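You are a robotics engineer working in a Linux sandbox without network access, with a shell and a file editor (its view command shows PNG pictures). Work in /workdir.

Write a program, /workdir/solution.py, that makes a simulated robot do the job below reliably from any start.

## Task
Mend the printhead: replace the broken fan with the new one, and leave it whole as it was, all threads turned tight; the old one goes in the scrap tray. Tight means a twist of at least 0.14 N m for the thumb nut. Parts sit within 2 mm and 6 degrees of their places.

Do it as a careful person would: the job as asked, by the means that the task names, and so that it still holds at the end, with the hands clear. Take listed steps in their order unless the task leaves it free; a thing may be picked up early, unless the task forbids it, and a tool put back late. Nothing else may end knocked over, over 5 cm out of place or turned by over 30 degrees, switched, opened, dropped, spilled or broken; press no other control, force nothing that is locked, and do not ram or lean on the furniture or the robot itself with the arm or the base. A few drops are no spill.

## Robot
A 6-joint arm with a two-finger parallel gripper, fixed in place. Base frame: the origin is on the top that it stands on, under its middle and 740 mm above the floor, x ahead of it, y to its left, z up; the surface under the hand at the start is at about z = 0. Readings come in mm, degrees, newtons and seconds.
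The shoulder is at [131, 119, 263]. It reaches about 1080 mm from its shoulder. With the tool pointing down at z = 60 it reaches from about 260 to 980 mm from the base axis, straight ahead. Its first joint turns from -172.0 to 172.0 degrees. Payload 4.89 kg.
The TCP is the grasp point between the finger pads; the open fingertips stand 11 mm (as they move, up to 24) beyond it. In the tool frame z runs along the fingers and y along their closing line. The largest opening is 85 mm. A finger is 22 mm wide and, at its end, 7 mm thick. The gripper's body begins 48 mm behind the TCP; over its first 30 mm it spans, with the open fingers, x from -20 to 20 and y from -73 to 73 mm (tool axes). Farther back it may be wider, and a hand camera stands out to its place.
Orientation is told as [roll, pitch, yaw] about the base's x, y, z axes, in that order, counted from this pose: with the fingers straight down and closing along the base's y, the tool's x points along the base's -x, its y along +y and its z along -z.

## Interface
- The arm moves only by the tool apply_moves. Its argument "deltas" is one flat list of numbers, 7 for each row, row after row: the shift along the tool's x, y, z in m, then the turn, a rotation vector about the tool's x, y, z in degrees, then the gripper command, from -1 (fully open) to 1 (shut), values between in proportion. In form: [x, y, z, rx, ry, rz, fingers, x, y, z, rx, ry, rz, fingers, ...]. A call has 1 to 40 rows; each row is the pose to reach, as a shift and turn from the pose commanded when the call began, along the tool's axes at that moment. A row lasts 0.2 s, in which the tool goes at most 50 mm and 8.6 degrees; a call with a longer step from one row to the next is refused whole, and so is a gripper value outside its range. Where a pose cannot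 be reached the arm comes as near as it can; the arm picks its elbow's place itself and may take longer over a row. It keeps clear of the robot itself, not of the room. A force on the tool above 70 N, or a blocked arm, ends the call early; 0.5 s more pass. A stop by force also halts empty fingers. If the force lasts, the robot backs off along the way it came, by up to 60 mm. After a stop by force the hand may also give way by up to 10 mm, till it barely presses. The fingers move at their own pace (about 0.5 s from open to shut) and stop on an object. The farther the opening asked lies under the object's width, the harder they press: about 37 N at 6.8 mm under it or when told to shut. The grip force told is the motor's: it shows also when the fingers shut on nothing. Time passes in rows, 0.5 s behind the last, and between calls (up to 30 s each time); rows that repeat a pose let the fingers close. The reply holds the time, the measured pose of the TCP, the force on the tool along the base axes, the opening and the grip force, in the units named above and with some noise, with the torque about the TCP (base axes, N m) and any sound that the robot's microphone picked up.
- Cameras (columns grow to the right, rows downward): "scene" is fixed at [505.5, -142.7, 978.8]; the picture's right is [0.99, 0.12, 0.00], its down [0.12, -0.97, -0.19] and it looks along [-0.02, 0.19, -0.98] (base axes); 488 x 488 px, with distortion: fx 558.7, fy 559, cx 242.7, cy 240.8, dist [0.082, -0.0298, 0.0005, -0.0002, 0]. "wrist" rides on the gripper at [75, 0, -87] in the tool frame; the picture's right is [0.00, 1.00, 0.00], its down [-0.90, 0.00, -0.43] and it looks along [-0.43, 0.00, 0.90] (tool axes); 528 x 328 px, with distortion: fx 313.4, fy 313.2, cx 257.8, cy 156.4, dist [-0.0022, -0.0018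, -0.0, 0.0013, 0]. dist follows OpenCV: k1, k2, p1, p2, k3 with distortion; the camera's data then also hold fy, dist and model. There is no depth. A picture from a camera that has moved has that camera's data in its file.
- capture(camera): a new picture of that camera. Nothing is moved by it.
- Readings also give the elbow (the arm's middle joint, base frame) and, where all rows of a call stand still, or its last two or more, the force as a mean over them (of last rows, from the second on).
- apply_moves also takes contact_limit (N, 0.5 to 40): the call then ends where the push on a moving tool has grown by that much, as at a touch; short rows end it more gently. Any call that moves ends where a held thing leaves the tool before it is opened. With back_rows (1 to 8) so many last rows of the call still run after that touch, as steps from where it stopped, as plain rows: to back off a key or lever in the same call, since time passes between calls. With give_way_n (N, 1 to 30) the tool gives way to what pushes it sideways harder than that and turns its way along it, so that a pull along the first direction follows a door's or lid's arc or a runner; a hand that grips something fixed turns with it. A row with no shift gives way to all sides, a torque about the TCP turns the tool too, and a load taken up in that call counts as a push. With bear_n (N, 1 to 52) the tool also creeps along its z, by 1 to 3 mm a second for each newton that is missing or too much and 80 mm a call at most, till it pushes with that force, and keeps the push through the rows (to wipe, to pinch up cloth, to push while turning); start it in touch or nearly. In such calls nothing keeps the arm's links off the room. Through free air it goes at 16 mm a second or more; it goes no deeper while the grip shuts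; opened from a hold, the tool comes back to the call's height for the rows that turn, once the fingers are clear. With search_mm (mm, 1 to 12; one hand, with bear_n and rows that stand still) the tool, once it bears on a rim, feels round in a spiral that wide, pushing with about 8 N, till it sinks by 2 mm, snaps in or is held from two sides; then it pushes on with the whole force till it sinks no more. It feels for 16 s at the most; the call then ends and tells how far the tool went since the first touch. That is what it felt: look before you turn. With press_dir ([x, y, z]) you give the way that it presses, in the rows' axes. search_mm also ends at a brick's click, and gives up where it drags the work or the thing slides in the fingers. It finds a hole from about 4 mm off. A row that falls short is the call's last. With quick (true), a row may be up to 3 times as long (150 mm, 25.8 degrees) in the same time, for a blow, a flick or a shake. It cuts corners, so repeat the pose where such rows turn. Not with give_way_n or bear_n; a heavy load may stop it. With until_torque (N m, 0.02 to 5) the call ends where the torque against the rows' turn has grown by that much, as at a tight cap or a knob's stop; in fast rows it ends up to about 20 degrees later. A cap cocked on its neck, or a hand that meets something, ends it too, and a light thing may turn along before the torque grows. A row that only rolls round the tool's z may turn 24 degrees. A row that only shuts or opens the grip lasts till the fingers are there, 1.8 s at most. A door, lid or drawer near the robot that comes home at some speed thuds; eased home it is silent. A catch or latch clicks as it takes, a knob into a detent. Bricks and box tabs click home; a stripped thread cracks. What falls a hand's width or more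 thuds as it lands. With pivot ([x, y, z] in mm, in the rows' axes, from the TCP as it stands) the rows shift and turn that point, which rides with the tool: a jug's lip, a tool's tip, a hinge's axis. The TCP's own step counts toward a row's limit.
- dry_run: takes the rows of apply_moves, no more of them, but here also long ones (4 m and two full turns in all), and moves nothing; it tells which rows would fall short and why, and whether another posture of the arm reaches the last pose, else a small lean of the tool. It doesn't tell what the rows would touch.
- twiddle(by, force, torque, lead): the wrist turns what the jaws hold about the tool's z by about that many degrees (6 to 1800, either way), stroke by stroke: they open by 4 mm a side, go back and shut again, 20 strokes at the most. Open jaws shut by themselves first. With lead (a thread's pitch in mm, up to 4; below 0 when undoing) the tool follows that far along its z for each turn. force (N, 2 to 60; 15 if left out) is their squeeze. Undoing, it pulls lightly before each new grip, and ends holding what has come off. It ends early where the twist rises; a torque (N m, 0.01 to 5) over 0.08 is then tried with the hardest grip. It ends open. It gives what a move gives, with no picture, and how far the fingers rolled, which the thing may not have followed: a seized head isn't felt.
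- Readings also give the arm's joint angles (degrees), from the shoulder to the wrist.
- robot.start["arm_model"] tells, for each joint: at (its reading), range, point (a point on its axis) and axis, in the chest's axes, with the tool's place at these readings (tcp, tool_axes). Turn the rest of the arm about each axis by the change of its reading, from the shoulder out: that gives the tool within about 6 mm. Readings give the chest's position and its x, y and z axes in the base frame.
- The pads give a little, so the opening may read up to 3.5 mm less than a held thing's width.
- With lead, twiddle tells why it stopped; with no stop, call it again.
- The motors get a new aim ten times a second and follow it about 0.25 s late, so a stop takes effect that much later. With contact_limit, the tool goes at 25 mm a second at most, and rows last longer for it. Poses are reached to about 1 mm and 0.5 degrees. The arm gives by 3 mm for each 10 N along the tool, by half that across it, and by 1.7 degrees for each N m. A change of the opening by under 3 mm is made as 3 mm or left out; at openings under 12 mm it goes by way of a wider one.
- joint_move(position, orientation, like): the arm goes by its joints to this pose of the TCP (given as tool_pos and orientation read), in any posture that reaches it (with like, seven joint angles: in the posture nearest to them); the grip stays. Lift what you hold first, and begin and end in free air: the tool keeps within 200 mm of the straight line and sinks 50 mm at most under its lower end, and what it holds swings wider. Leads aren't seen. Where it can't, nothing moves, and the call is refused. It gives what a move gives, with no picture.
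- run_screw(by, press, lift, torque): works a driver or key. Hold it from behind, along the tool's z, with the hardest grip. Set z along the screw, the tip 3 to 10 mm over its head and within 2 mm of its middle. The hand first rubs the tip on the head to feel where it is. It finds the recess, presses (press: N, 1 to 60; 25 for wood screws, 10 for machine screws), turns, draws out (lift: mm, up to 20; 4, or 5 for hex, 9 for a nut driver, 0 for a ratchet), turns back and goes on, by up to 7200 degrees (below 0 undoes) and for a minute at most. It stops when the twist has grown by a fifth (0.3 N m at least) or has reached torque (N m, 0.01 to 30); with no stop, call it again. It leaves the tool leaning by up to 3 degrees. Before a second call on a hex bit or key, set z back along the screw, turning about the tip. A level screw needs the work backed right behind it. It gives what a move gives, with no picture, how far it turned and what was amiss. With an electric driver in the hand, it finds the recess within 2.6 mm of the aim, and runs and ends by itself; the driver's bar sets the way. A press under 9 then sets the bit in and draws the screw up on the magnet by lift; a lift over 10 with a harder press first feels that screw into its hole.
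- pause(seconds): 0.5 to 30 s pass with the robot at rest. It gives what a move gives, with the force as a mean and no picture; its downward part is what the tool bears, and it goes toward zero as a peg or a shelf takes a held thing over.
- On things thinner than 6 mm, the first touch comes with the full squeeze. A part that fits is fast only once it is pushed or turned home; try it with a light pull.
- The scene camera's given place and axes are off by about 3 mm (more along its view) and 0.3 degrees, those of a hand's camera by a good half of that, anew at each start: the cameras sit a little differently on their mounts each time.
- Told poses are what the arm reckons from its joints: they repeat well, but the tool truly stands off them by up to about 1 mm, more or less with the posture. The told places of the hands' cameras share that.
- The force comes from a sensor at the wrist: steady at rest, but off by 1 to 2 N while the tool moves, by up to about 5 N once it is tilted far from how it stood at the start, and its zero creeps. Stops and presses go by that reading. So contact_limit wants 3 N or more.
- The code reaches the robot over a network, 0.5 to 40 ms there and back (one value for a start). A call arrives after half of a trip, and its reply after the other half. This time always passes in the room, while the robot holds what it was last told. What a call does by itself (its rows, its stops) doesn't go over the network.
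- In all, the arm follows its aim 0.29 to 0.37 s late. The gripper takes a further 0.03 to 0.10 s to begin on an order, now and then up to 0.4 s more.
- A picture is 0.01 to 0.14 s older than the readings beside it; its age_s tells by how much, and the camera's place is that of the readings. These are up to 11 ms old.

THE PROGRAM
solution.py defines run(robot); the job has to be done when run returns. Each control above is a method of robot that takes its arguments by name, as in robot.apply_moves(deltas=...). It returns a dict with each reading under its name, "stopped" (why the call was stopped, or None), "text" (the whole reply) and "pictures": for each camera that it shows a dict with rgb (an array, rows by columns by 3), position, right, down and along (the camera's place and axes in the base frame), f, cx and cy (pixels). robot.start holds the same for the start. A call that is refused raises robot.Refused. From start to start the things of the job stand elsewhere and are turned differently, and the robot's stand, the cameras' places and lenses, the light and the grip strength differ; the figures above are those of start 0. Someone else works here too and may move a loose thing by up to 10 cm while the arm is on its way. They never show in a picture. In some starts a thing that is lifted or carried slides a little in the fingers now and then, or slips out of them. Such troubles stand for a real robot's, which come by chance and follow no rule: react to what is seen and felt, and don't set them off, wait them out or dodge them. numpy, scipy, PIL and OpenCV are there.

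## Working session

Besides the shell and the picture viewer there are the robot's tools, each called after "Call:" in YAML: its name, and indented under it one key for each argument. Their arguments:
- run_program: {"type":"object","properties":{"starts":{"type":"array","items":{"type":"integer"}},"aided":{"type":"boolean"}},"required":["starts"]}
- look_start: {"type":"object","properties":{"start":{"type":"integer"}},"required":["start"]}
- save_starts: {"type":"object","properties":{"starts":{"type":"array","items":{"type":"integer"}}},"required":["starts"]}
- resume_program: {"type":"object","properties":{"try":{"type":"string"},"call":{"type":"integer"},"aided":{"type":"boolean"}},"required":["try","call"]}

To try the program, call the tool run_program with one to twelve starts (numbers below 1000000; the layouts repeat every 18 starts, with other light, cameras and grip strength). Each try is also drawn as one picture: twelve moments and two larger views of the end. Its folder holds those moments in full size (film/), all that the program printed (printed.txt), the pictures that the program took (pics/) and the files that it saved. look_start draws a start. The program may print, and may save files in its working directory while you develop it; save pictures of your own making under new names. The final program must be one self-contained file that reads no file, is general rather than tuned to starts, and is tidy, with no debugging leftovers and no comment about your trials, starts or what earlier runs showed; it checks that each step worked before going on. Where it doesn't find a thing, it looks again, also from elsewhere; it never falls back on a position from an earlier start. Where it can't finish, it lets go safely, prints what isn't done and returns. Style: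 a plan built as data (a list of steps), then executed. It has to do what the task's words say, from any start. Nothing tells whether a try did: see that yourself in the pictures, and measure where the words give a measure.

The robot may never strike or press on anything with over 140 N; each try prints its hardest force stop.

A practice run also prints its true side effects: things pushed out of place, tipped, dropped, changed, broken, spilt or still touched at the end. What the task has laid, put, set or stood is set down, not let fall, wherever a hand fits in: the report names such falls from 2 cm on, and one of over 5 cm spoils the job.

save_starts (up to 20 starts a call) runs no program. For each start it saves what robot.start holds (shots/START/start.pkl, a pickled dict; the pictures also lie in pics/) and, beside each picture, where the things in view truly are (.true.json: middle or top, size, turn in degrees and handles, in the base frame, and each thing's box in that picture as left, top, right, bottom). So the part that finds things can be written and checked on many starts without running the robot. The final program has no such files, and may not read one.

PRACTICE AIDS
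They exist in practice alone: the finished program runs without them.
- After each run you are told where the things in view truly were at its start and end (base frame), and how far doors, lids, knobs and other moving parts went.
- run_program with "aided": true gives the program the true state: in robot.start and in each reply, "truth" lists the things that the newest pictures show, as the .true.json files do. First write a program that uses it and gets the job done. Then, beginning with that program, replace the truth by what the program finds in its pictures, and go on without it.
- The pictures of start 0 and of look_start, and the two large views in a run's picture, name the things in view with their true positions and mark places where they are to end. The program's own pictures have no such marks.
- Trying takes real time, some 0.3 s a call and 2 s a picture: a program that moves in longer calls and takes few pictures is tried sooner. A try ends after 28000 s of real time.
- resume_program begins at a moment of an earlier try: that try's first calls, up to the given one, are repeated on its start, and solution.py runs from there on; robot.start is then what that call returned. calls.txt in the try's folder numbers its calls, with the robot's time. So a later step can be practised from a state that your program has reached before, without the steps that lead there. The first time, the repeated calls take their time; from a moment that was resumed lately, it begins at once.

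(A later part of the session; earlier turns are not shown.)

View /tmp/m0.png

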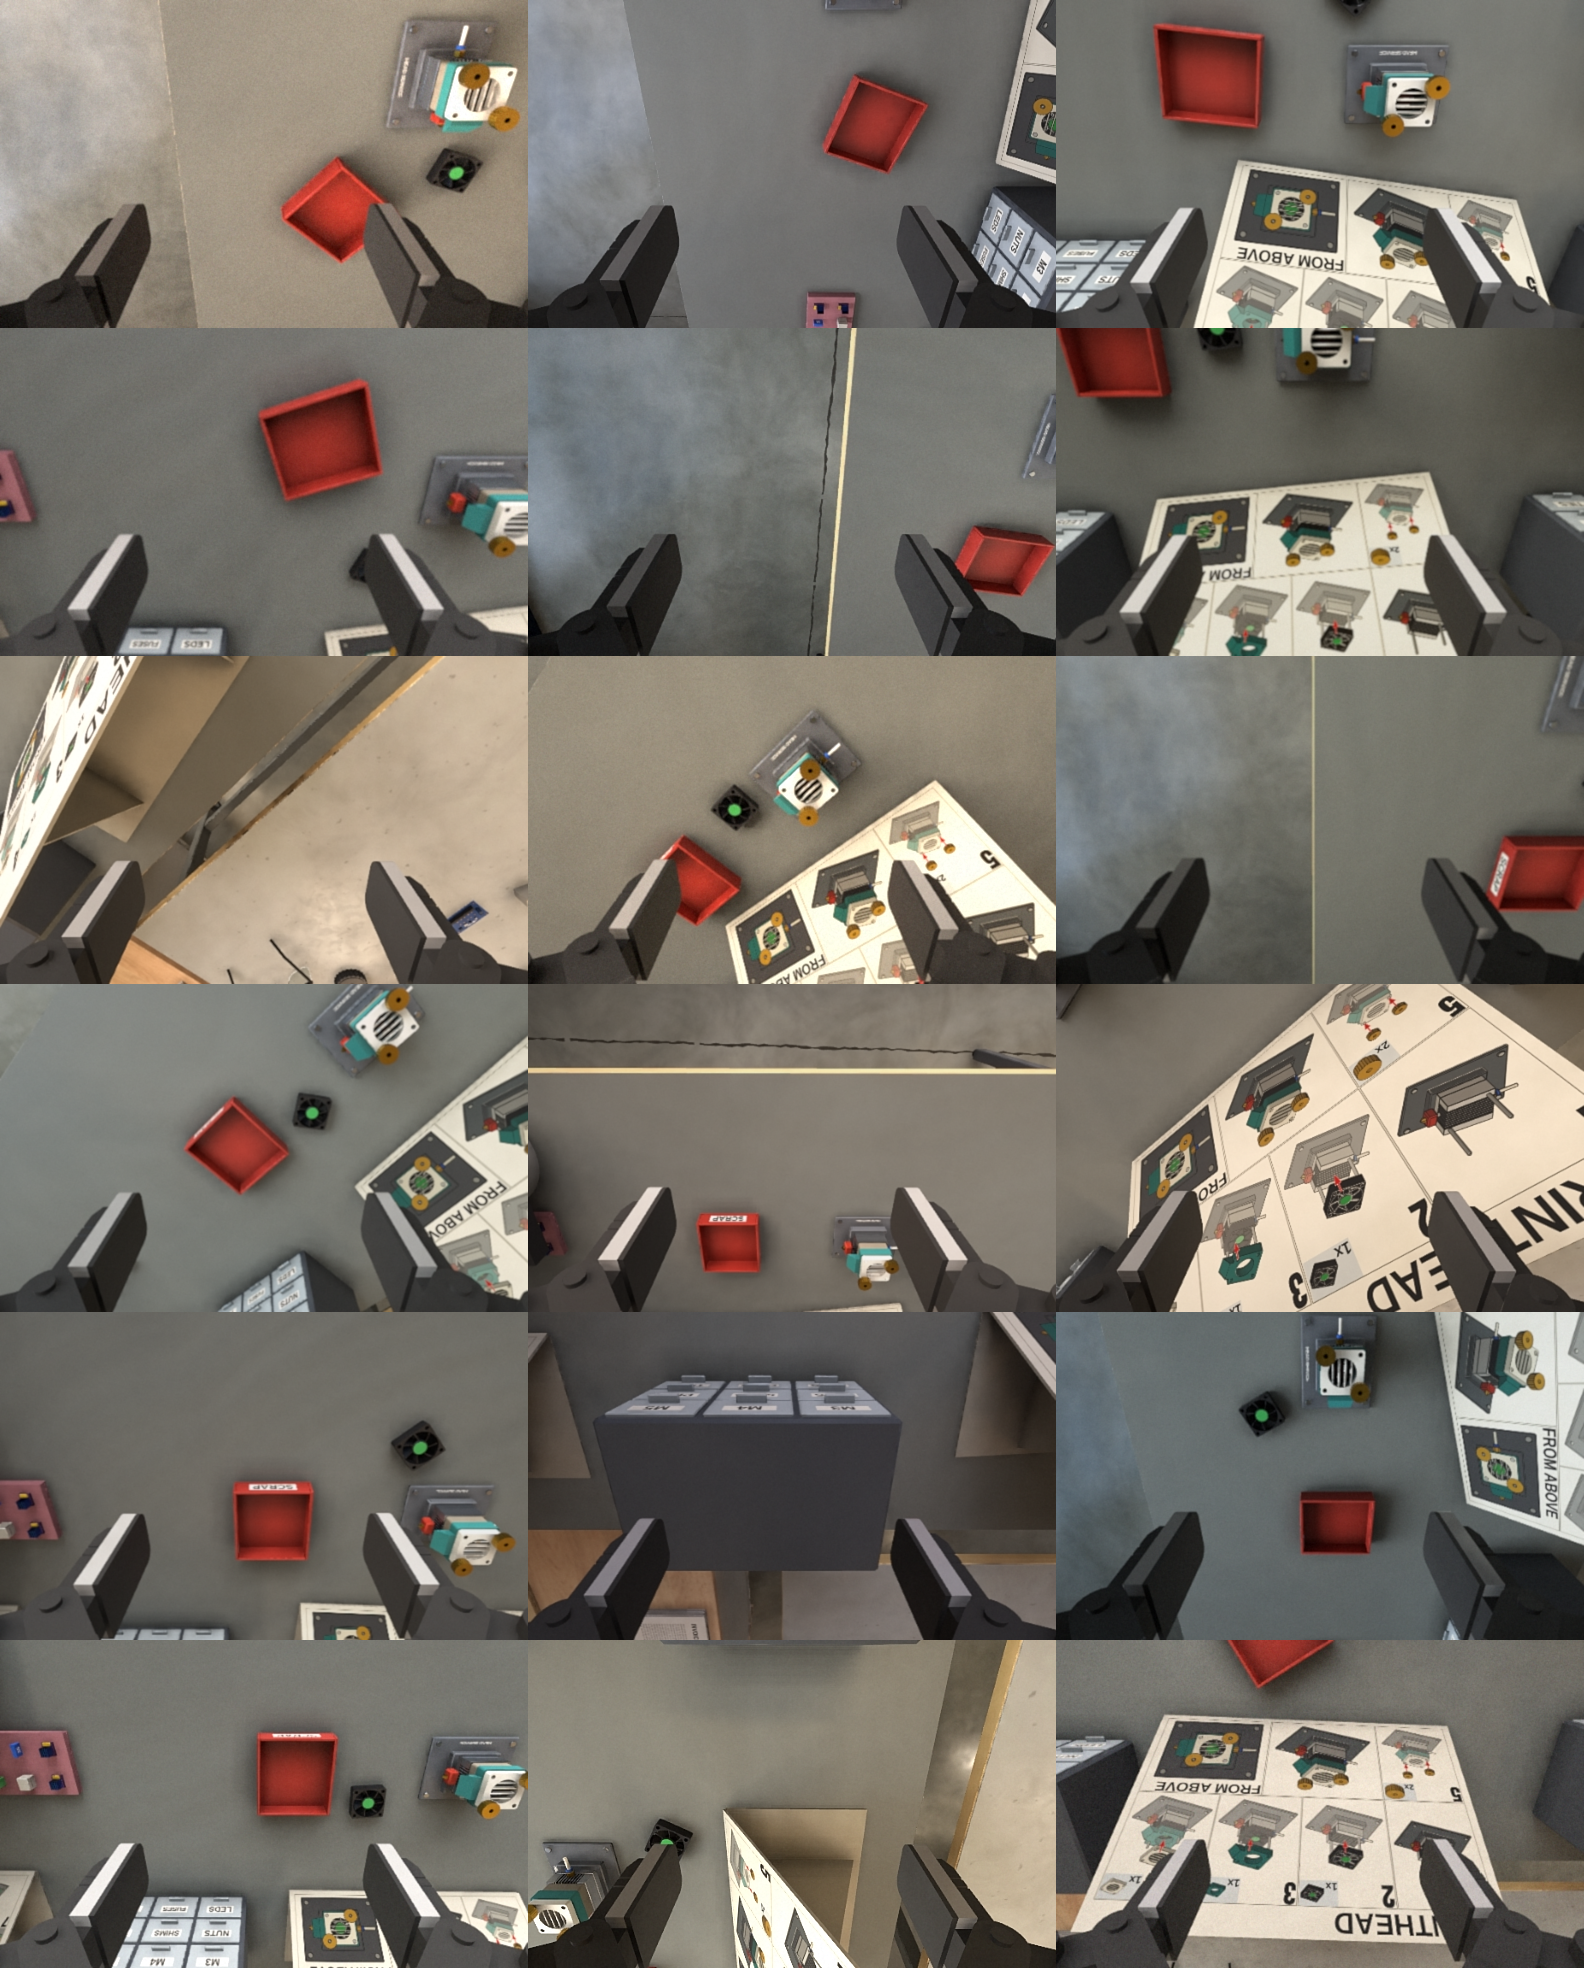

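```bash
mkdir -p /workdir/dev; cd /workdir; cat > dev/base0.py <<'EOF'
import numpy as np, cv2, pickle, math
from scipy.spatial.transform import Rotation as Rot
R0=np.diag([-1.,1.,-1.])
def rot_of(o): return Rot.from_euler('xyz',o,degrees=True).as_matrix()@R0
def down(yaw,pitch=0.):
    return Rot.from_euler('z',yaw,degrees=True).as_matrix()@Rot.from_euler('y',pitch,degrees=True).as_matrix()@R0
class Arm:
    def __init__(s,robot):
        s.r=robot; s.last=robot.start; s.g=-1.; s.n=0; s.log=[]
        s.p=np.array(s.last['tool_pos'],float); s.R=rot_of(s.last['orientation'])
    def sync(s):
        s.p=np.array(s.last['tool_pos'],float); s.R=rot_of(s.last['orientation'])
    def show(s,tag):
        l=s.last
        print(tag,'t',l['t'],'pos',l['tool_pos'],'ori',l['orientation'],'F',l['ft_force'],'T',l['wrist_torque'],'w',l['grip_width'],l['finger_force'],'stop',l['stopped'],'cmd',np.round(s.p,1))
    def go(s,p=None,R=None,g=None,step=40.,hold=0,**kw):
        p=s.p if p is None else np.array(p,float); R=s.R if R is None else R
        if g is not None: s.g=g
        d=s.R.T@(p-s.p); rv=Rot.from_matrix(s.R.T@R).as_rotvec(degrees=True)
        n=max(1,int(np.ceil(max(np.linalg.norm(d)/step,np.linalg.norm(rv)/8.))))
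        rows=[[*(d*k/n/1000),*(rv*k/n),s.g] for k in range(1,n+1)]
        rows+= [rows[-1]]*hold
        s.last=s.r.apply_moves(deltas=[float(x) for r in rows for x in r],**kw)
        if s.last['stopped'] or 'bear_n' in kw: s.sync()
        else: s.p,s.R=p,R
        return s.last
    def width(s,w,**kw): return s.go(g=1-2*w/85.,**kw)
    def snap(s,tag,cam='wrist'):
        r=s.r.capture(camera=cam)
        s.log.append((tag,r)); pickle.dump(s.log,open('log.pkl','wb'))
        return r
EOF
cat dev/base0.py > solution.py; cat >> solution.py <<'EOF'
def run(robot):
    a=Arm(robot)
    print(robot.start['truth'])
    c=np.array([460,130,0.])
    r=a.go(c+[0,0,250],down(0)); print(r['text']); print(r.keys(), r['pictures'].keys()); a.show('a')
    r=a.snap('high'); print(r['text']); print(r.keys())
    for yaw in (0,90,-90,-140):
        a.go(c+[0,0,135],down(yaw),hold=2); a.show('v'); a.snap(f'top{yaw}')
    a.go(c+[0,0,200],down(0))
    for yaw in (0,90,135):
        R=down(yaw,-35)
        a.go(c+[0,0,200],down(yaw))
        a.go(c+[0,0,60]-R[:,2]*85,R,hold=2); a.show('s'); a.snap(f'side{yaw}')
        a.go(c+[0,0,200],down(yaw))
    a.go([582,179,200],down(0))
    a.go([582,179,60],down(0),hold=2); a.snap('fan')
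    a.go([582,179,200],down(0))
EOF
```

```text
(no output)
```

Call:
run_program:
  starts: [0]
  aided: true

```text
start 0: the program ran to its end; ended at 42 s after 27 calls; force stops 0; side effects: none; picture: runs/002_start0/film.png
truly, at the start (base frame, mm): new fan middle [582.0, 179.0, 8.0], turned -107.0 degrees; fan duct middle [470.0, 130.0, 68.0], turned 0.0 degrees; fan guard middle [460.0, 130.0, 79.0], turned 0.0 degrees; thumb nut middle [480.0, 150.0, 91.0], turned 0.0 degrees; thumb nut middle [440.0, 110.0, 91.0], turned 0.0 degrees; broken fan middle [460.0, 130.0, 54.0], turned 0.0 degrees; scrap tray top [644.0, 32.0, 4.0], turned 138.0 degrees; scrap tray middle [644.0, 32.0, 15.0], turned 138.0 degrees
truly, at the end (base frame, mm): new fan middle [582.0, 179.0, 8.0], turned -107.0 degrees; fan duct middle [470.0, 130.0, 68.0], turned 0.0 degrees; fan guard middle [460.0, 130.0, 79.0], turned 0.0 degrees; thumb nut middle [440.0, 110.0, 91.0], turned 0.0 degrees; broken fan middle [460.0, 130.0, 54.0], turned 0.0 degrees; scrap tray top [644.0, 32.0, 4.0], turned 138.0 degrees; scrap tray middle [644.0, 32.0, 15.0], turned 138.0 degrees; leaflet middle [384.0, 369.0, 133.0], turned 9.0 degrees; thing middle [920.0, 455.0, 83.0], turned 180.0 degrees
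top_z': [75.0, 84.0]}, {'name': 'thumb nut', 'centre': [480.0, 150.0, 91.0], 'size': [22.0, 22.0, 15.0], 'yaw': 0.0, 'tilt': 0, 'foot_top_z': [84.0, 99.0]}, {'name': 'thumb nut', 'centre': [440.0, 110.0, 91.0], 'size': [22.0, 22.0, 15.0], 'yaw': 0.0, 'tilt': 0, 'foot_top_z': [84.0, 99.0]}, {'name': 'broken fan', 'centre': [460.0, 130.0, 54.0], 'size': [50.0, 50.0, 15.0], 'yaw': 0.0, 'tilt': 0, 'foot_top_z': [46.0, 61.0]}, {'name': 'scrap tray', 'top': [644.0, 32.0, 4.0], 'size': [98.0, 108.0], 'yaw': 138.0}, {'name': 'scrap tray', 'centre': [644.0, 32.0, 15.0], 'size': [110.0, 120.0, 30.0], 'yaw': 138.0, 'tilt': 0, 'foot_top_z': [0.0, 30.0]}]
t: 2.0
tool_pos: [459.7, 130.7, 249.4]
orientation: [-0.1, 0.1, 0.0]
ft_force: [0.6, 0.0, -0.4]
wrist_torque: [0.0, 0.08, 0.01]
grip_width: 85.1
finger_force: 0.0
joint angles: [-0.4, -5.6, 0.0, 125.3, 119.6, 90.1, -0.4]
elbow: [18.8, 7.0, 686.0]
joints allow a turn about the tool's z of: [170.0, -170.0]
chest position: [0.0, 0.1, 263.0]
chest axes: [[1.0, 0.0, 0.0], [0.0, 1.0, 0.0], [0.0, 0.0, 1.0]]
dict_keys(['stopped', 'text', 't', 'tool_pos', 'orientation', 'ft_force', 'wrist_torque', 'grip_width', 'finger_force', 'joint angles', 'elbow', "joints allow a turn about the tool's z of", 'chest position', 'chest axes', 'truth', 'pictures']) dict_keys([])
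a t 2.0 pos [459.7, 130.7, 249.4] ori [-0.1, 0.1, 0.0] F [0.6, 0.0, -0.4] T [0.0, 0.08, 0.01] w 85.1 0.0 stop None cmd [460. 130. 250.]
taken
dict_keys(['stopped', 'text', 'taken', 'truth', 'pictures'])
v t 3.6 pos [459.7, 130.8, 134.9] ori [-0.1, 0.1, 0.0] F [0.2, 0.0, 0.1] T [0.01, 0.02, 0.01] w 85.1 0.1 stop None cmd [460. 130. 135.]
v t 7.0 pos [460.0, 130.9, 134.4] ori [-0.2, -0.2, 89.9] F [0.1, 0.2, 0.4] T [-0.02, 0.0, 0.02] w 85.1 0.0 stop None cmd [460. 130. 135.]
v t 12.6 pos [459.9, 130.6, 134.8] ori [-0.1, -0.2, -89.8] F [0.5, 0.0, -0.1] T [0.0, 0.07, 0.0] w 85.1 0.1 stop None cmd [460. 130. 135.]
v t 15.0 pos [459.9, 130.5, 134.6] ori [0.0, -0.2, -139.9] F [0.3, -0.1, -0.3] T [0.01, 0.05, 0.0] w 85.1 0.1 stop None cmd [460. 130. 135.]
s t 21.5 pos [418.2, 130.4, 139.5] ori [0.0, -30.2, 0.1] F [2.9, -0.1, 1.2] T [0.0, 0.42, 0.03] w 85.1 0.1 stop None cmd [411.2 130.  129.6]
s t 28.1 pos [466.8, 81.2, 135.1] ori [5.8, -35.0, 86.6] F [1.5, -1.0, 0.3] T [0.11, 0.15, 0.12] w 85.1 0.0 stop None cmd [460.   81.2 129.6]
s t 33.4 pos [500.9, 95.8, 132.2] ori [4.3, -38.3, 132.1] F [-0.6, -0.6, -0.4] T [0.11, -0.04, -0.09] w 85.1 0.0 stop None cmd [494.5  95.5 129.6]
```

```bash
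cd /workdir; ls -R runs/002_start0 | head -80; cat runs/002_start0/calls.txt | cut -c1-250; python3 -c "
import pickle,cv2,numpy as np
L=pickle.load(open('runs/002_start0/log.pkl','rb'))
ims=[cv2.resize(r['pictures']['wrist']['rgb'],None,fx=1.5,fy=1.5,interpolation=cv2.INTER_CUBIC) for t,r in L[1:]]
print([t for t,r in L]); print(L[1][1]['taken'],{k:v for k,v in L[1][1]['pictures']['wrist'].items() if k!='rgb'})
m=np.vstack([np.hstack(ims[r*2:r*2+2]) for r in range(4)])
cv2.imwrite(f'/tmp/m0.png',m[...,::-1])
"
```

```text
runs/002_start0:
calls.txt
film
film.png
log.pkl
pics
printed.txt
solution.py

runs/002_start0/film:
00_0s.png
01_7s.png
02_7s.png
03_13s.png
04_19s.png
05_19s.png
06_26s.png
07_26s.png
08_31s.png
09_39s.png
10_39s.png
11_42s.png

runs/002_start0/pics:
000_scene.json
000_scene.png
000_wrist.json
000_wrist.png
002_wrist.json
002_wrist.png
004_wrist.json
004_wrist.png
007_wrist.json
007_wrist.png
010_wrist.json
010_wrist.png
012_wrist.json
012_wrist.png
017_wrist.json
017_wrist.png
022_wrist.json
022_wrist.png
027_wrist.json
027_wrist.png
032_wrist.json
032_wrist.png
1 2.0 s apply_moves
2 2.0 s capture
3 3.6 s apply_moves
4 3.6 s capture
5 7.0 s apply_moves
6 7.0 s capture
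7 12.6 s apply_moves
8 12.6 s capture
9 15.0 s apply_moves
10 15.0 s capture
11 19.1 s apply_moves
12 19.9 s apply_moves
13 21.5 s apply_moves
14 21.5 s capture
15 23.1 s apply_moves
16 26.1 s apply_moves
17 28.1 s apply_moves
18 28.1 s capture
19 29.7 s apply_moves
20 31.4 s apply_moves
21 33.4 s apply_moves
22 33.4 s capture
23 35.0 s apply_moves
24 39.0 s apply_moves
25 40.8 s apply_moves
26 40.8 s capture
27 42.2 s apply_moves
['high', 'top0', 'top90', 'top-90', 'top-140', 'side0', 'side90', 'side135', 'fan']
 {'position': array([384. , 130.5, 221.7]), 'right': array([-2.0e-04,  1.0e+00, -1.8e-03]), 'down': array([0.9036, 0.001 , 0.4283]), 'along': array([ 0.4283, -0.0016, -0.9036]), 'f': 313.4, 'cx': 257.8, 'cy': 156.4, 'fy': 313.2, 'dist': array([-0.0022, -0.0018, -0.    ,  0.0013,  0.    ]), 'model': 'radial', 'age_s': 0.068}
```

View /tmp/m0.png

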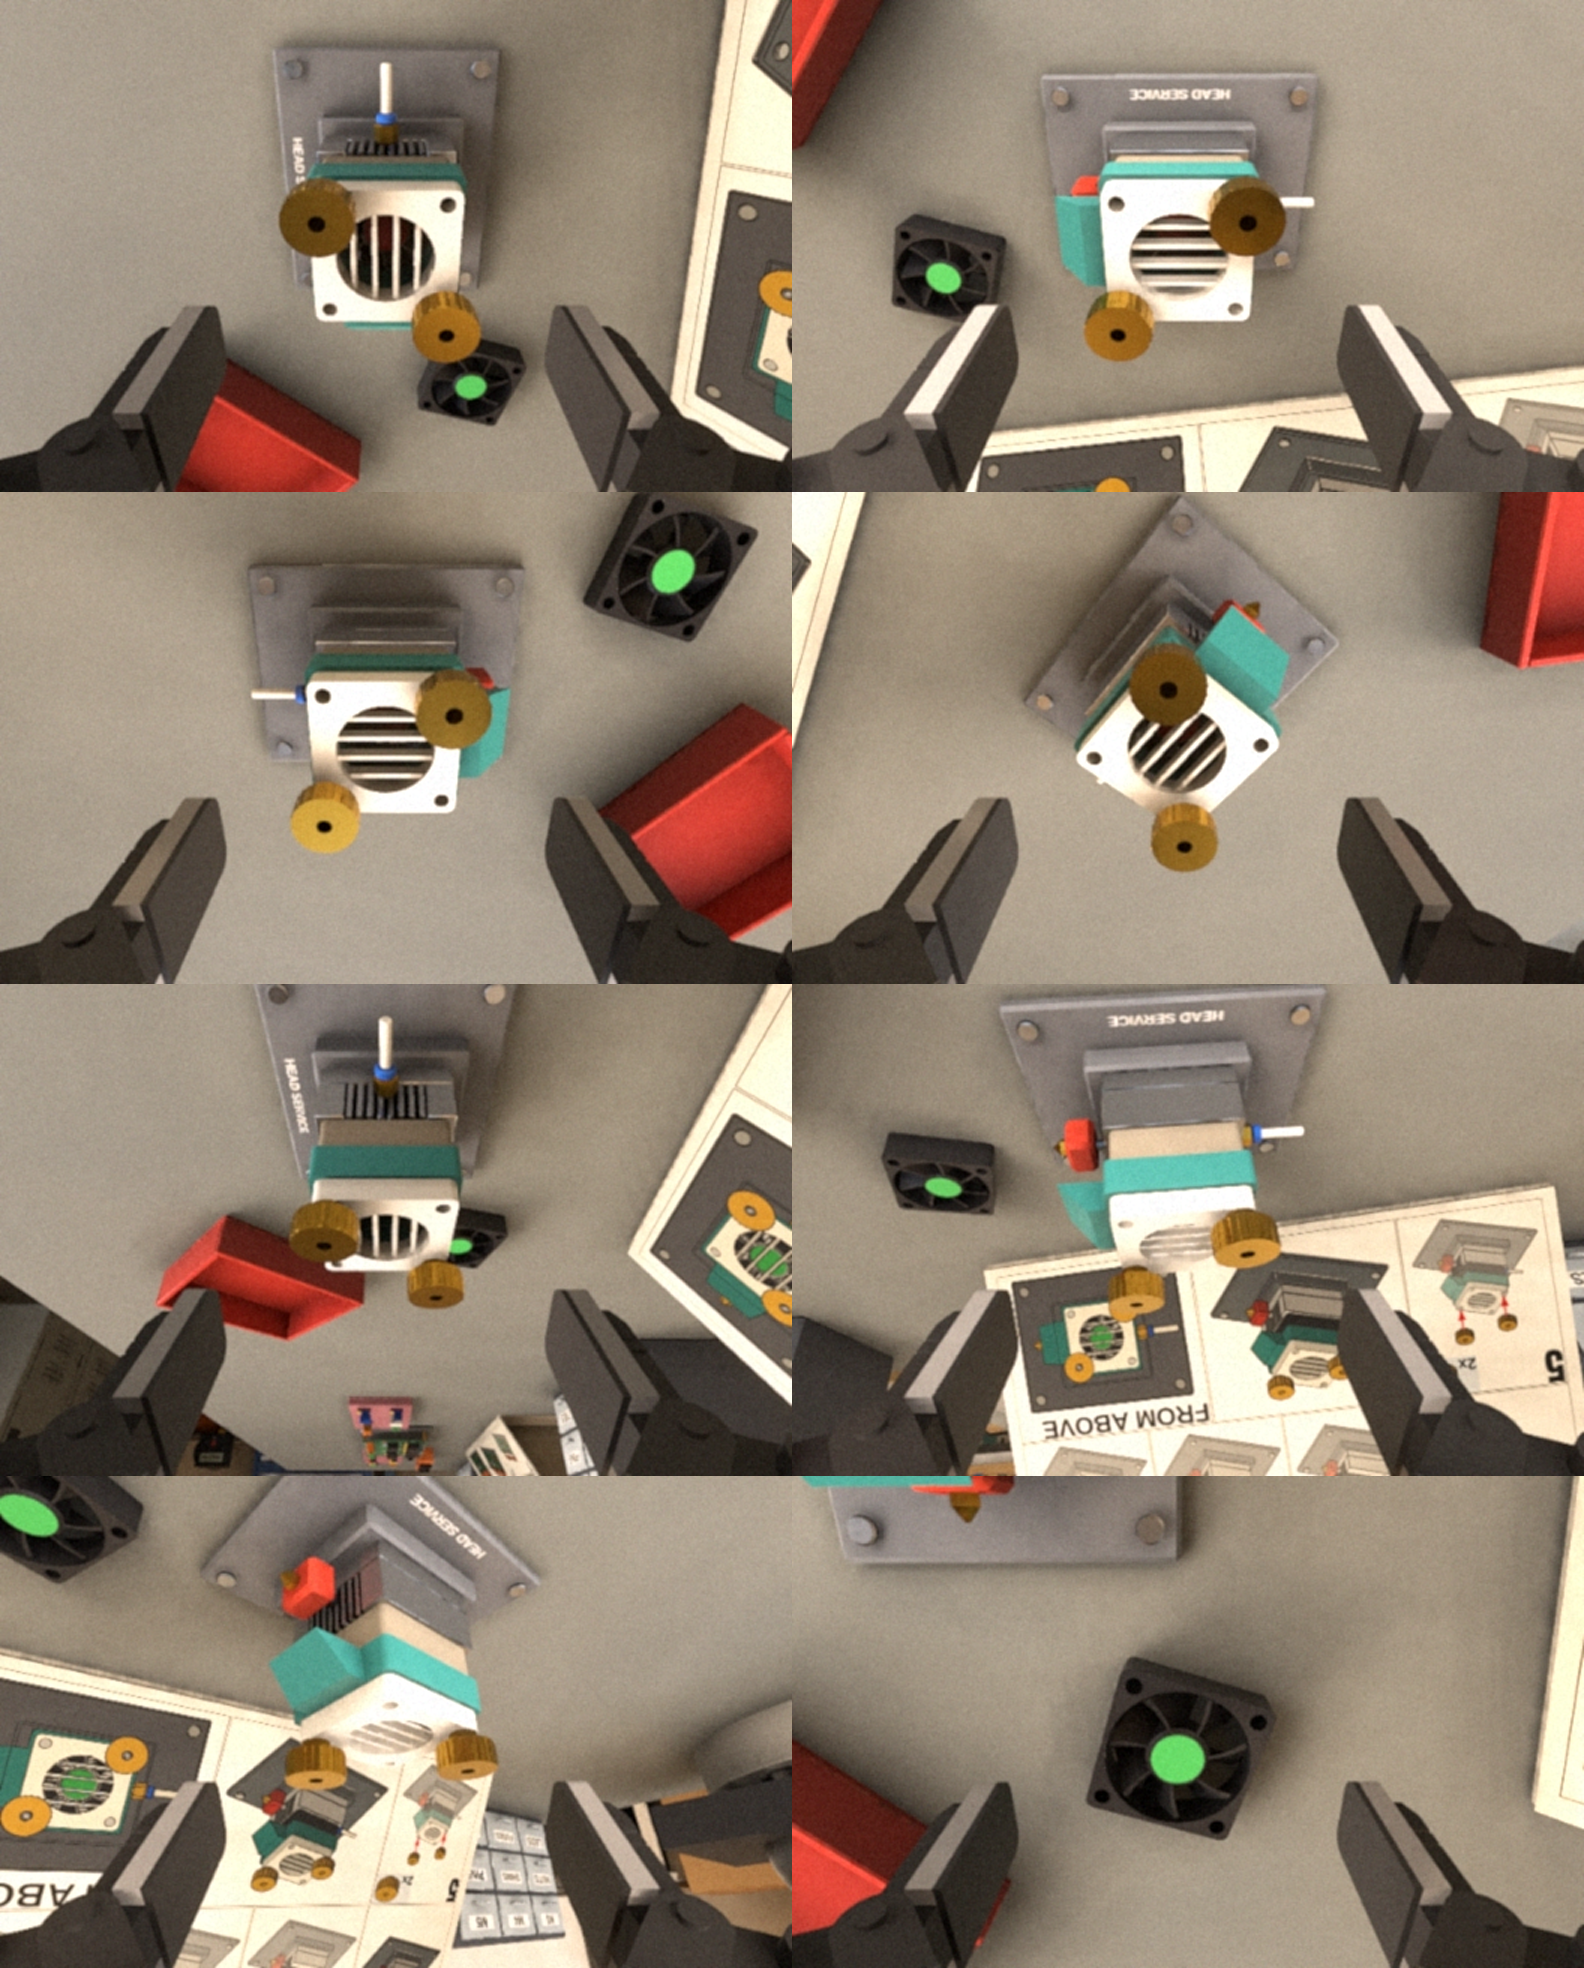

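```bash
cd /workdir; cat dev/base0.py > solution.py; cat >> solution.py <<'EOF'
def tr(r,name):
    return [(x['centre'],x['yaw'],x['tilt']) for x in r.get('truth',[]) if x['name']==name and 'centre' in x]
def run(robot):
    a=Arm(robot)
    c=np.array([460,130,0.])
    a.go([460,-20,150],down(0))
    for w in (85,60,50,30,22,0):
        a.go([460,-20,35],g=1-2*w/85,hold=4)
        a.go([460,-20,0],step=1,contact_limit=4); a.show(f'touch{w}')
        if w==85: print(a.last['text'])
        a.go(a.p+[0,0,10]); a.show('up')
    a.go([460,-20,150],down(0),g=1-2*40/85)
    a.go([440,110,150],down(0))
    a.go([440,110,111],down(0),hold=2); a.show('at nut'); a.snap('nut')
    for i in range(4):
        r=robot.twiddle(by=-720,lead=-1.0,force=15,torque=0.5); a.last=r; print(r['text']); 
        q=a.snap('tw'); print(tr(q,'thumb nut'))
        if r['grip_width']<23: break
    a.sync()
EOF
```

```text
(no output)
```

Call:
run_program:
  starts: [0]
  aided: true

```text
start 0: the program ran to its end; ended at 238 s after 31 calls; force stops 0; side effects: head nut1 is still touched; picture: runs/003_start0/film.png
truly, at the start (base frame, mm): new fan middle [582.0, 179.0, 8.0], turned -107.0 degrees; fan duct middle [470.0, 130.0, 68.0], turned 0.0 degrees; fan guard middle [460.0, 130.0, 79.0], turned 0.0 degrees; thumb nut middle [480.0, 150.0, 91.0], turned 0.0 degrees; thumb nut middle [440.0, 110.0, 91.0], turned 0.0 degrees; broken fan middle [460.0, 130.0, 54.0], turned 0.0 degrees; scrap tray top [644.0, 32.0, 4.0], turned 138.0 degrees; scrap tray middle [644.0, 32.0, 15.0], turned 138.0 degrees
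truly, at the end (base frame, mm): new fan middle [582.0, 179.0, 8.0], turned -107.0 degrees; fan duct middle [470.0, 130.0, 68.0], turned 0.0 degrees; fan guard middle [460.0, 130.0, 79.0], turned 0.0 degrees; thumb nut middle [480.0, 150.0, 91.0], turned 0.0 degrees; thumb nut middle [440.0, 110.0, 101.0], turned 146.0 degrees; broken fan middle [460.0, 130.0, 54.0], turned 0.0 degrees; scrap tray top [644.0, 32.0, 4.0], turned 138.0 degrees; scrap tray middle [644.0, 32.0, 15.0], turned 138.0 degrees; leaflet middle [384.0, 369.0, 133.0], turned 9.0 degrees
 23.9] ori [-0.1, -0.1, 0.0] F [0.7, 0.0, 1.0] T [0.02, 0.12, 0.01] w 0.0 27.8 stop stopped in row 14: the force on the tool changed by as much as was asked; the commanded pose now lies on the row's line, as far along as the tool got cmd [459.3 -19.6  23.9]
up t 39.5 pos [459.1, -19.7, 33.5] ori [-0.1, -0.1, 0.0] F [0.6, 0.3, -0.2] T [-0.03, 0.09, -0.01] w 0.0 28.2 stop None cmd [459.3 -19.6  33.9]
at nut t 43.4 pos [439.5, 109.5, 111.0] ori [-0.1, 0.0, 0.0] F [0.3, -0.2, -0.1] T [0.02, 0.05, 0.0] w 40.0 0.2 stop None cmd [440. 110. 111.]
t: 104.6
tool_pos: [440.0, 110.3, 113.2]
orientation: [-0.5, 0.2, 0.0]
ft_force: [0.6, 0.7, -0.2]
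mean force: [0.38, 0.53, -0.06]
wrist_torque: [-0.12, 0.09, 0.0]
grip_width: 32.8
finger_force: 0.1
joint angles: [-3.3, 8.1, 0.0, 138.8, 146.6, 90.5, -3.2]
elbow: [120.1, 4.0, 684.0]
chest position: [0.0, 0.1, 263.0]
chest axes: [[1.0, 0.0, 0.0], [0.0, 1.0, 0.0], [0.0, 0.0, 1.0]]
fingers rolled: -720.0
strokes: 6
[([480.0, 150.0, 91.0], 0.0, 0), ([440.0, 110.0, 93.0], 0.0, 0)]
t: 167.9
tool_pos: [439.5, 110.2, 115.3]
orientation: [-0.3, 0.2, -0.1]
ft_force: [-0.1, 0.6, 0.1]
mean force: [0.06, 0.35, 0.11]
wrist_torque: [-0.08, -0.02, -0.02]
grip_width: 32.8
finger_force: 0.0
joint angles: [-3.4, 7.6, 0.0, 138.8, 146.2, 90.3, -3.3]
elbow: [115.9, 4.0, 684.0]
chest position: [0.0, 0.1, 263.0]
chest axes: [[1.0, 0.0, 0.0], [0.0, 1.0, 0.0], [0.0, 0.0, 1.0]]
fingers rolled: -720.0
strokes: 6
[([480.0, 150.0, 91.0], 0.0, 0), ([440.0, 110.0, 95.0], -2.0, 0)]
t: 229.4
tool_pos: [439.6, 110.6, 117.2]
orientation: [-0.6, 0.4, -0.6]
ft_force: [0.6, -0.2, -0.4]
mean force: [0.42, -0.01, -0.3]
wrist_torque: [0.03, 0.09, -0.01]
grip_width: 32.8
finger_force: 0.0
joint angles: [-3.2, 7.4, 0.0, 138.5, 145.5, 90.7, -2.6]
elbow: [115.0, 4.0, 684.0]
chest position: [0.0, 0.1, 263.0]
chest axes: [[1.0, 0.0, 0.0], [0.0, 1.0, 0.0], [0.0, 0.0, 1.0]]
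fingers rolled: -720.0
strokes: 6
[([480.0, 150.0, 91.0], 0.0, 0), ([440.0, 110.0, 96.0], -4.0, 0)]
t: 238.1
tool_pos: [439.9, 110.3, 122.6]
orientation: [0.8, 0.3, 149.4]
ft_force: [0.5, -0.1, -0.2]
wrist_torque: [0.03, 0.05, -0.01]
grip_width: 22.1
finger_force: 37.3
joint angles: [-3.1, 6.5, 0.0, 138.4, 144.8, 90.8, -152.4]
elbow: [109.0, 4.1, 684.9]
chest position: [0.0, 0.1, 263.0]
chest axes: [[1.0, 0.0, 0.0], [0.0, 1.0, 0.0], [0.0, 0.0, 1.0]]
fingers rolled: -150.0
strokes: 2
stopped: it has come off its thread and is still held
[([480.0, 150.0, 91.0], 0.0, 0), ([440.0, 110.0, 101.0], 146.0, 2)]
```

```bash
cd /workdir; head -30 runs/003_start0/printed.txt | cut -c1-260; tail -12 runs/003_start0/calls.txt; cat > dev/mont.py <<'EOF'
import pickle,cv2,numpy as np,sys
def mont(ims,cols,out='/tmp/m0.png',s=1.):
    ims=[cv2.resize(i,None,fx=s,fy=s,interpolation=cv2.INTER_CUBIC) for i in ims]
    h=max(i.shape[0] for i in ims); w=max(i.shape[1] for i in ims)
    ims=[np.pad(i,((0,h-i.shape[0]),(0,w-i.shape[1]),(0,0))) for i in ims]
    while len(ims)%cols: ims.append(np.zeros_like(ims[0]))
    m=np.vstack([np.hstack(ims[r:r+cols]) for r in range(0,len(ims),cols)])
    cv2.imwrite(out,m[...,::-1])
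if __name__=='__main__':
    L=pickle.load(open(sys.argv[1]+'/log.pkl','rb'))
    print([t for t,r in L])
    sel=eval(sys.argv[2]) if len(sys.argv)>2 else range(len(L))
    s=float(sys.argv[3]) if len(sys.argv)>3 else 1.
    ims=[]
    for i in sel:
        t,r=L[i]; im=list(r['pictures'].values())[0]['rgb'].copy()
        cv2.putText(im,f'{i} {t}',(3,14),0,.45,(255,255,0),1); ims.append(im)
    mont(ims,3 if s<=1 else 2,s=s)
EOF
python3 dev/mont.py runs/003_start0 "[0,4]" 1.4
```

```text
touch85 t 9.2 pos [460.8, -19.9, 11.0] ori [0.1, -0.2, 0.0] F [0.5, -0.5, 0.7] T [0.07, 0.04, 0.01] w 85.1 0.4 stop stopped in row 27: the force on the tool changed by as much as was asked; the commanded pose now lies on the row's line, as far along as the too
t: 9.2
tool_pos: [460.8, -19.9, 11.0]
orientation: [0.1, -0.2, 0.0]
ft_force: [0.5, -0.5, 0.7]
wrist_torque: [0.07, 0.04, 0.01]
grip_width: 85.1
finger_force: 0.4
joint angles: [-22.4, 28.2, 0.0, 140.6, 168.9, 89.9, -22.4]
elbow: [249.1, -70.0, 636.9]
joints allow a turn about the tool's z of: [190.0, -150.0]
chest position: [0.0, 0.1, 263.0]
chest axes: [[1.0, 0.0, 0.0], [0.0, 1.0, 0.0], [0.0, 0.0, 1.0]]
stopped in row 27: the force on the tool changed by as much as was asked; the commanded pose now lies on the row's line, as far along as the tool got
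up t 10.0 pos [459.9, -19.7, 20.6] ori [0.0, -0.2, 0.0] F [0.5, 0.1, 0.0] T [-0.02, 0.08, -0.01] w 85.1 0.1 stop None cmd [460.8 -19.9  21. ]
touch60 t 15.8 pos [459.5, -20.3, 19.1] ori [0.0, -0.2, 0.0] F [0.6, 0.4, 0.9] T [-0.04, 0.06, -0.01] w 60.0 0.4 stop stopped in row 18: the force on the tool changed by as much as was asked; the commanded pose now lies on the row's line, as far along as the t
up t 16.6 pos [459.1, -20.2, 29.0] ori [0.0, -0.2, 0.0] F [0.4, 0.4, 0.1] T [-0.05, 0.06, 0.01] w 60.0 0.2 stop None cmd [459.5 -20.3  29.1]
touch50 t 22.1 pos [460.1, -20.2, 21.3] ori [0.0, -0.2, 0.0] F [0.4, -0.2, 0.8] T [0.03, 0.04, 0.0] w 49.9 0.1 stop stopped in row 17: the force on the tool changed by as much as was asked; the commanded pose now lies on the row's line, as far along as the too
up t 22.8 pos [459.8, -19.8, 31.2] ori [-0.1, -0.3, 0.0] F [0.2, 0.3, -0.4] T [-0.04, 0.04, 0.01] w 49.9 0.0 stop None cmd [460.1 -20.2  31.3]
touch30 t 27.6 pos [459.8, -19.4, 23.7] ori [0.0, -0.2, 0.0] F [0.8, 0.2, 0.6] T [-0.01, 0.09, 0.02] w 30.1 0.3 stop stopped in row 13: the force on the tool changed by as much as was asked; the commanded pose now lies on the row's line, as far along as the to
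up t 28.4 pos [459.7, -19.1, 33.5] ori [-0.1, -0.3, 0.0] F [0.4, -0.1, 0.1] T [0.01, 0.06, 0.0] w 30.1 0.1 stop None cmd [459.8 -19.4  33.7]
touch22 t 33.1 pos [460.6, -20.4, 24.2] ori [0.0, -0.3, 0.0] F [0.8, 0.2, 0.6] T [-0.03, 0.07, 0.01] w 22.1 0.1 stop stopped in row 13: the force on the tool changed by as much as was asked; the commanded pose now lies on the row's line, as far along as the to
up t 33.9 pos [459.8, -20.3, 34.0] ori [-0.1, -0.3, 0.0] F [0.6, 0.0, -0.2] T [0.0, 0.09, -0.02] w 22.1 0.1 stop None cmd [460.6 -20.4  34.2]
touch0 t 38.7 pos [459.3, -19.6, 23.9] ori [-0.1, -0.1, 0.0] F [0.7, 0.0, 1.0] T [0.02, 0.12, 0.01] w 0.0 27.8 stop stopped in row 14: the force on the tool changed by as much as was asked; the commanded pose now lies on the row's line, as far along as the too
up t 39.5 pos [459.1, -19.7, 33.5] ori [-0.1, -0.1, 0.0] F [0.6, 0.3, -0.2] T [-0.03, 0.09, -0.01] w 0.0 28.2 stop None cmd [459.3 -19.6  33.9]
at nut t 43.4 pos [439.5, 109.5, 111.0] ori [-0.1, 0.0, 0.0] F [0.3, -0.2, -0.1] T [0.02, 0.05, 0.0] w 40.0 0.2 stop None cmd [440. 110. 111.]
t: 104.6
tool_pos: [440.0, 110.3, 113.2]
orientation: [-0.5, 0.2, 0.0]
ft_force: [0.6, 0.7, -0.2]
20 40.8 s apply_moves
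21 42.2 s apply_moves
22 43.4 s apply_moves
23 43.4 s capture
24 104.6 s twiddle
25 104.6 s capture
26 167.9 s twiddle
27 167.9 s capture
28 229.4 s twiddle
29 229.4 s capture
30 238.1 s twiddle
31 238.1 s capture
['nut', 'tw', 'tw', 'tw', 'tw']
```

View /tmp/m0.png

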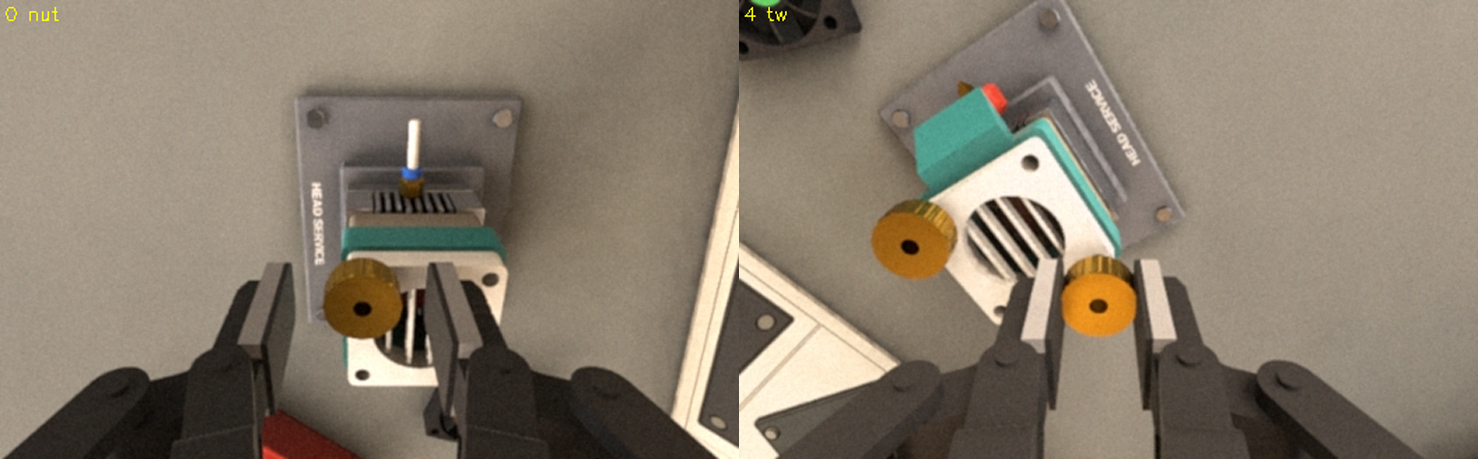

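```bash
cd /workdir; cat dev/base0.py > solution.py; cat >> solution.py <<'EOF'
def tr(r,name=None):
    return [(x['name'],x['centre'],x['yaw'],x['tilt'],x['foot_top_z']) for x in r.get('truth',[]) if (name is None or x['name']==name) and 'centre' in x]
def run(robot):
    a=Arm(robot)
    s=robot.start
    print(s.keys())
    a.last=robot.pause(seconds=0.5); a.sync(); a.g=1
    a.go(a.p+[0,0,25],step=10); a.show('lifted')
    a.go([440,110,150],down(0),hold=2); print(tr(a.snap('nut_up'),'thumb nut'))
    def put(xy,z,name,wopen):
        a.go([*xy,a.p[2]]); a.go([*xy,z+8],hold=1)
        a.go([*xy,z-8],step=1,contact_limit=4); a.show('put '+name); print(tr(a.snap('put'),name))
        a.width(wopen,hold=3); a.show('open')
        a.go([*xy,60],hold=2); print(tr(a.snap('laid '+name),name))
        a.go([*xy,150])
    put([380,0],27,'thumb nut',40)
    a.go([480,150,150],down(0),hold=2);a.snap('stud')
    a.go([480,150,111],hold=2)
    r=robot.twiddle(by=-1800,lead=-0.8,force=15,torque=0.5); a.last=r; print(r['text'])
    r=robot.twiddle(by=-1800,lead=-0.8,force=15,torque=0.5); a.last=r; print(r['text'])
    a.sync(); a.g=1
    a.go(a.p+[0,0,25],step=10); a.show('lifted')
    a.go([480,150,150],down(0),hold=2); print(tr(a.snap('nut_up'),'thumb nut'))
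    put([380,-70],27,'thumb nut',40)
    for name,z,xy,zp in (('fan guard',98,[460,-70],23),('fan duct',84,[460,10],30),('broken fan',70,[550,-70],24)):
        a.go([460,130,150],down(0),g=-1)
        for yaw in (0,90,-90):
            a.go([460,130,125],down(yaw),hold=2); a.snap(f'{name}{yaw}')
        a.go([460,130,125],down(0),g=1-2*68/85)
        a.go([460,130,z],hold=2); a.show('at')
        a.go(g=1,hold=3); a.show('grip'); a.snap('grip')
        a.go([460,130,z+10],step=2); a.show('lift'); 
        a.go([460,130,160],step=10,hold=2); a.show('lift'); print(tr(a.snap('held '+name),name))
        put(xy,zp,name,70)
    a.go([460,130,150],down(0),g=-1)
    for yaw in (0,90,-90):
        a.go([460,130,125],down(yaw),hold=2); a.snap(f'bare{yaw}')
    a.go([460,130,150],down(0))
    for yaw in (90,-90,0):
        a.go([460,10,150],down(yaw)); a.go([460,10,70],down(yaw),hold=2); a.snap(f'duct{yaw}'); a.go([460,10,150])
    a.go([300,130,250])
    print(tr(a.snap('scene','scene')))
EOF
```

```text
(no output)
```

Call:
resume_program:
  try: "003_start0"
  call: 31
  aided: true

```text
start 0: the program ran to its end; ended at 536 s after 116 calls; force stops 0; side effects: none; picture: runs/004_start0/film.png
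truly, at the start (base frame, mm): new fan middle [582.0, 179.0, 8.0], turned -107.0 degrees; fan duct middle [470.0, 130.0, 68.0], turned 0.0 degrees; fan guard middle [460.0, 130.0, 79.0], turned 0.0 degrees; thumb nut middle [480.0, 150.0, 91.0], turned 0.0 degrees; thumb nut middle [440.0, 110.0, 91.0], turned 0.0 degrees; broken fan middle [460.0, 130.0, 54.0], turned 0.0 degrees; scrap tray top [644.0, 32.0, 4.0], turned 138.0 degrees; scrap tray middle [644.0, 32.0, 15.0], turned 138.0 degrees
truly, at the end (base frame, mm): new fan middle [582.0, 179.0, 8.0], turned -107.0 degrees; fan duct middle [469.0, 130.0, 68.0], turned 0.0 degrees; fan guard middle [459.0, 132.0, 88.0], turned -4.0 degrees; thumb nut middle [480.0, 150.0, 96.0], turned 75.0 degrees; thumb nut middle [381.0, 0.0, 8.0], turned -3.0 degrees; broken fan middle [460.0, 130.0, 54.0], turned 0.0 degrees; scrap tray top [644.0, 32.0, 4.0], turned 138.0 degrees; leaflet middle [384.0, 369.0, 133.0], turned 9.0 degrees; scrap tray middle [644.0, 32.0, 15.0], turned 138.0 degrees
 stopped in row 5: the held thing left the tool; the commanded pose is now the measured one cmd [460.4 129.7 138. ]
[('fan duct', [470.0, 130.0, 68.0], 0.0, 0, [61.0, 75.0])]
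put fan duct t 465.8 pos [460.5, 9.7, 24.0] ori [-0.2, -0.1, 0.2] F [0.5, -0.2, 1.0] T [0.03, 0.09, 0.0] w 0.0 29.1 stop stopped in row 16: the force on the tool changed by as much as was asked; the commanded pose now lies on the row's line, as far along as the tool got cmd [460.5   9.7  24. ]
[('fan duct', [470.0, 130.0, 68.0], 0.0, 0, [61.0, 75.0])]
open t 468.0 pos [460.5, 9.9, 24.1] ori [-0.2, -0.1, 0.2] F [0.6, 0.0, 0.4] T [0.01, 0.1, -0.01] w 70.4 0.2 stop None cmd [460.5   9.7  24. ]
[('fan duct', [470.0, 130.0, 68.0], 0.0, 0, [61.0, 75.0])]
at t 486.3 pos [459.5, 130.5, 69.8] ori [0.1, -0.2, 0.2] F [0.6, -0.2, 0.2] T [0.02, 0.09, -0.01] w 68.5 0.1 stop None cmd [460. 130.  70.]
grip t 487.9 pos [458.6, 130.7, 71.5] ori [-0.9, -0.9, 1.1] F [-4.4, -2.4, 4.2] T [-0.36, -0.34, 0.66] w 54.1 34.8 stop None cmd [460. 130.  70.]
lift t 489.5 pos [458.4, 130.4, 75.6] ori [-0.5, -0.1, 0.4] F [-2.5, -0.2, -13.2] T [-0.19, -0.03, 0.3] w 54.1 33.9 stop None cmd [460. 130.  80.]
lift t 491.1 pos [460.5, 130.5, 143.0] ori [-0.2, -0.2, -0.2] F [0.4, 0.1, 0.1] T [0.01, 0.06, -0.02] w 0.0 25.3 stop stopped in row 7: the held thing left the tool; the commanded pose is now the measured one cmd [460.5 130.5 143. ]
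[('broken fan', [460.0, 130.0, 54.0], 0.0, 0, [46.0, 61.0])]
put broken fan t 497.0 pos [549.9, -70.6, 24.1] ori [-0.1, -0.3, -0.3] F [0.8, 0.2, 0.9] T [-0.03, 0.12, 0.0] w 0.0 25.0 stop stopped in row 10: the force on the tool changed by as much as was asked; the commanded pose now lies on the row's line, as far along as the tool got cmd [549.9 -70.6  24.1]
[('broken fan', [460.0, 130.0, 54.0], 0.0, 0, [46.0, 61.0])]
open t 498.8 pos [549.8, -70.4, 24.1] ori [-0.2, -0.3, -0.3] F [0.2, 0.2, 0.5] T [-0.02, 0.03, -0.02] w 70.4 0.0 stop None cmd [549.9 -70.6  24.1]
[('broken fan', [460.0, 130.0, 54.0], 0.0, 0, [46.0, 61.0])]
[('new fan', [582.0, 179.0, 8.0], -107.0, 0, [0.0, 15.0]), ('fan duct', [469.0, 130.0, 68.0], 0.0, 0, [61.0, 75.0]), ('fan guard', [459.0, 132.0, 88.0], -4.0, 13, [76.0, 101.0]), ('thumb nut', [480.0, 150.0, 96.0], 75.0, 0, [88.0, 103.0]), ('thumb nut', [381.0, 0.0, 8.0], -3.0, 0, [0.0, 15.0]), ('broken fan', [460.0, 130.0, 54.0], 0.0, 0, [46.0, 61.0]), ('leaflet', [384.0, 369.0, 133.0], 9.0, 0, [0.0, 265.0]), ('scrap tray', [644.0, 32.0, 15.0], 138.0, 0, [0.0, 30.0])]
```

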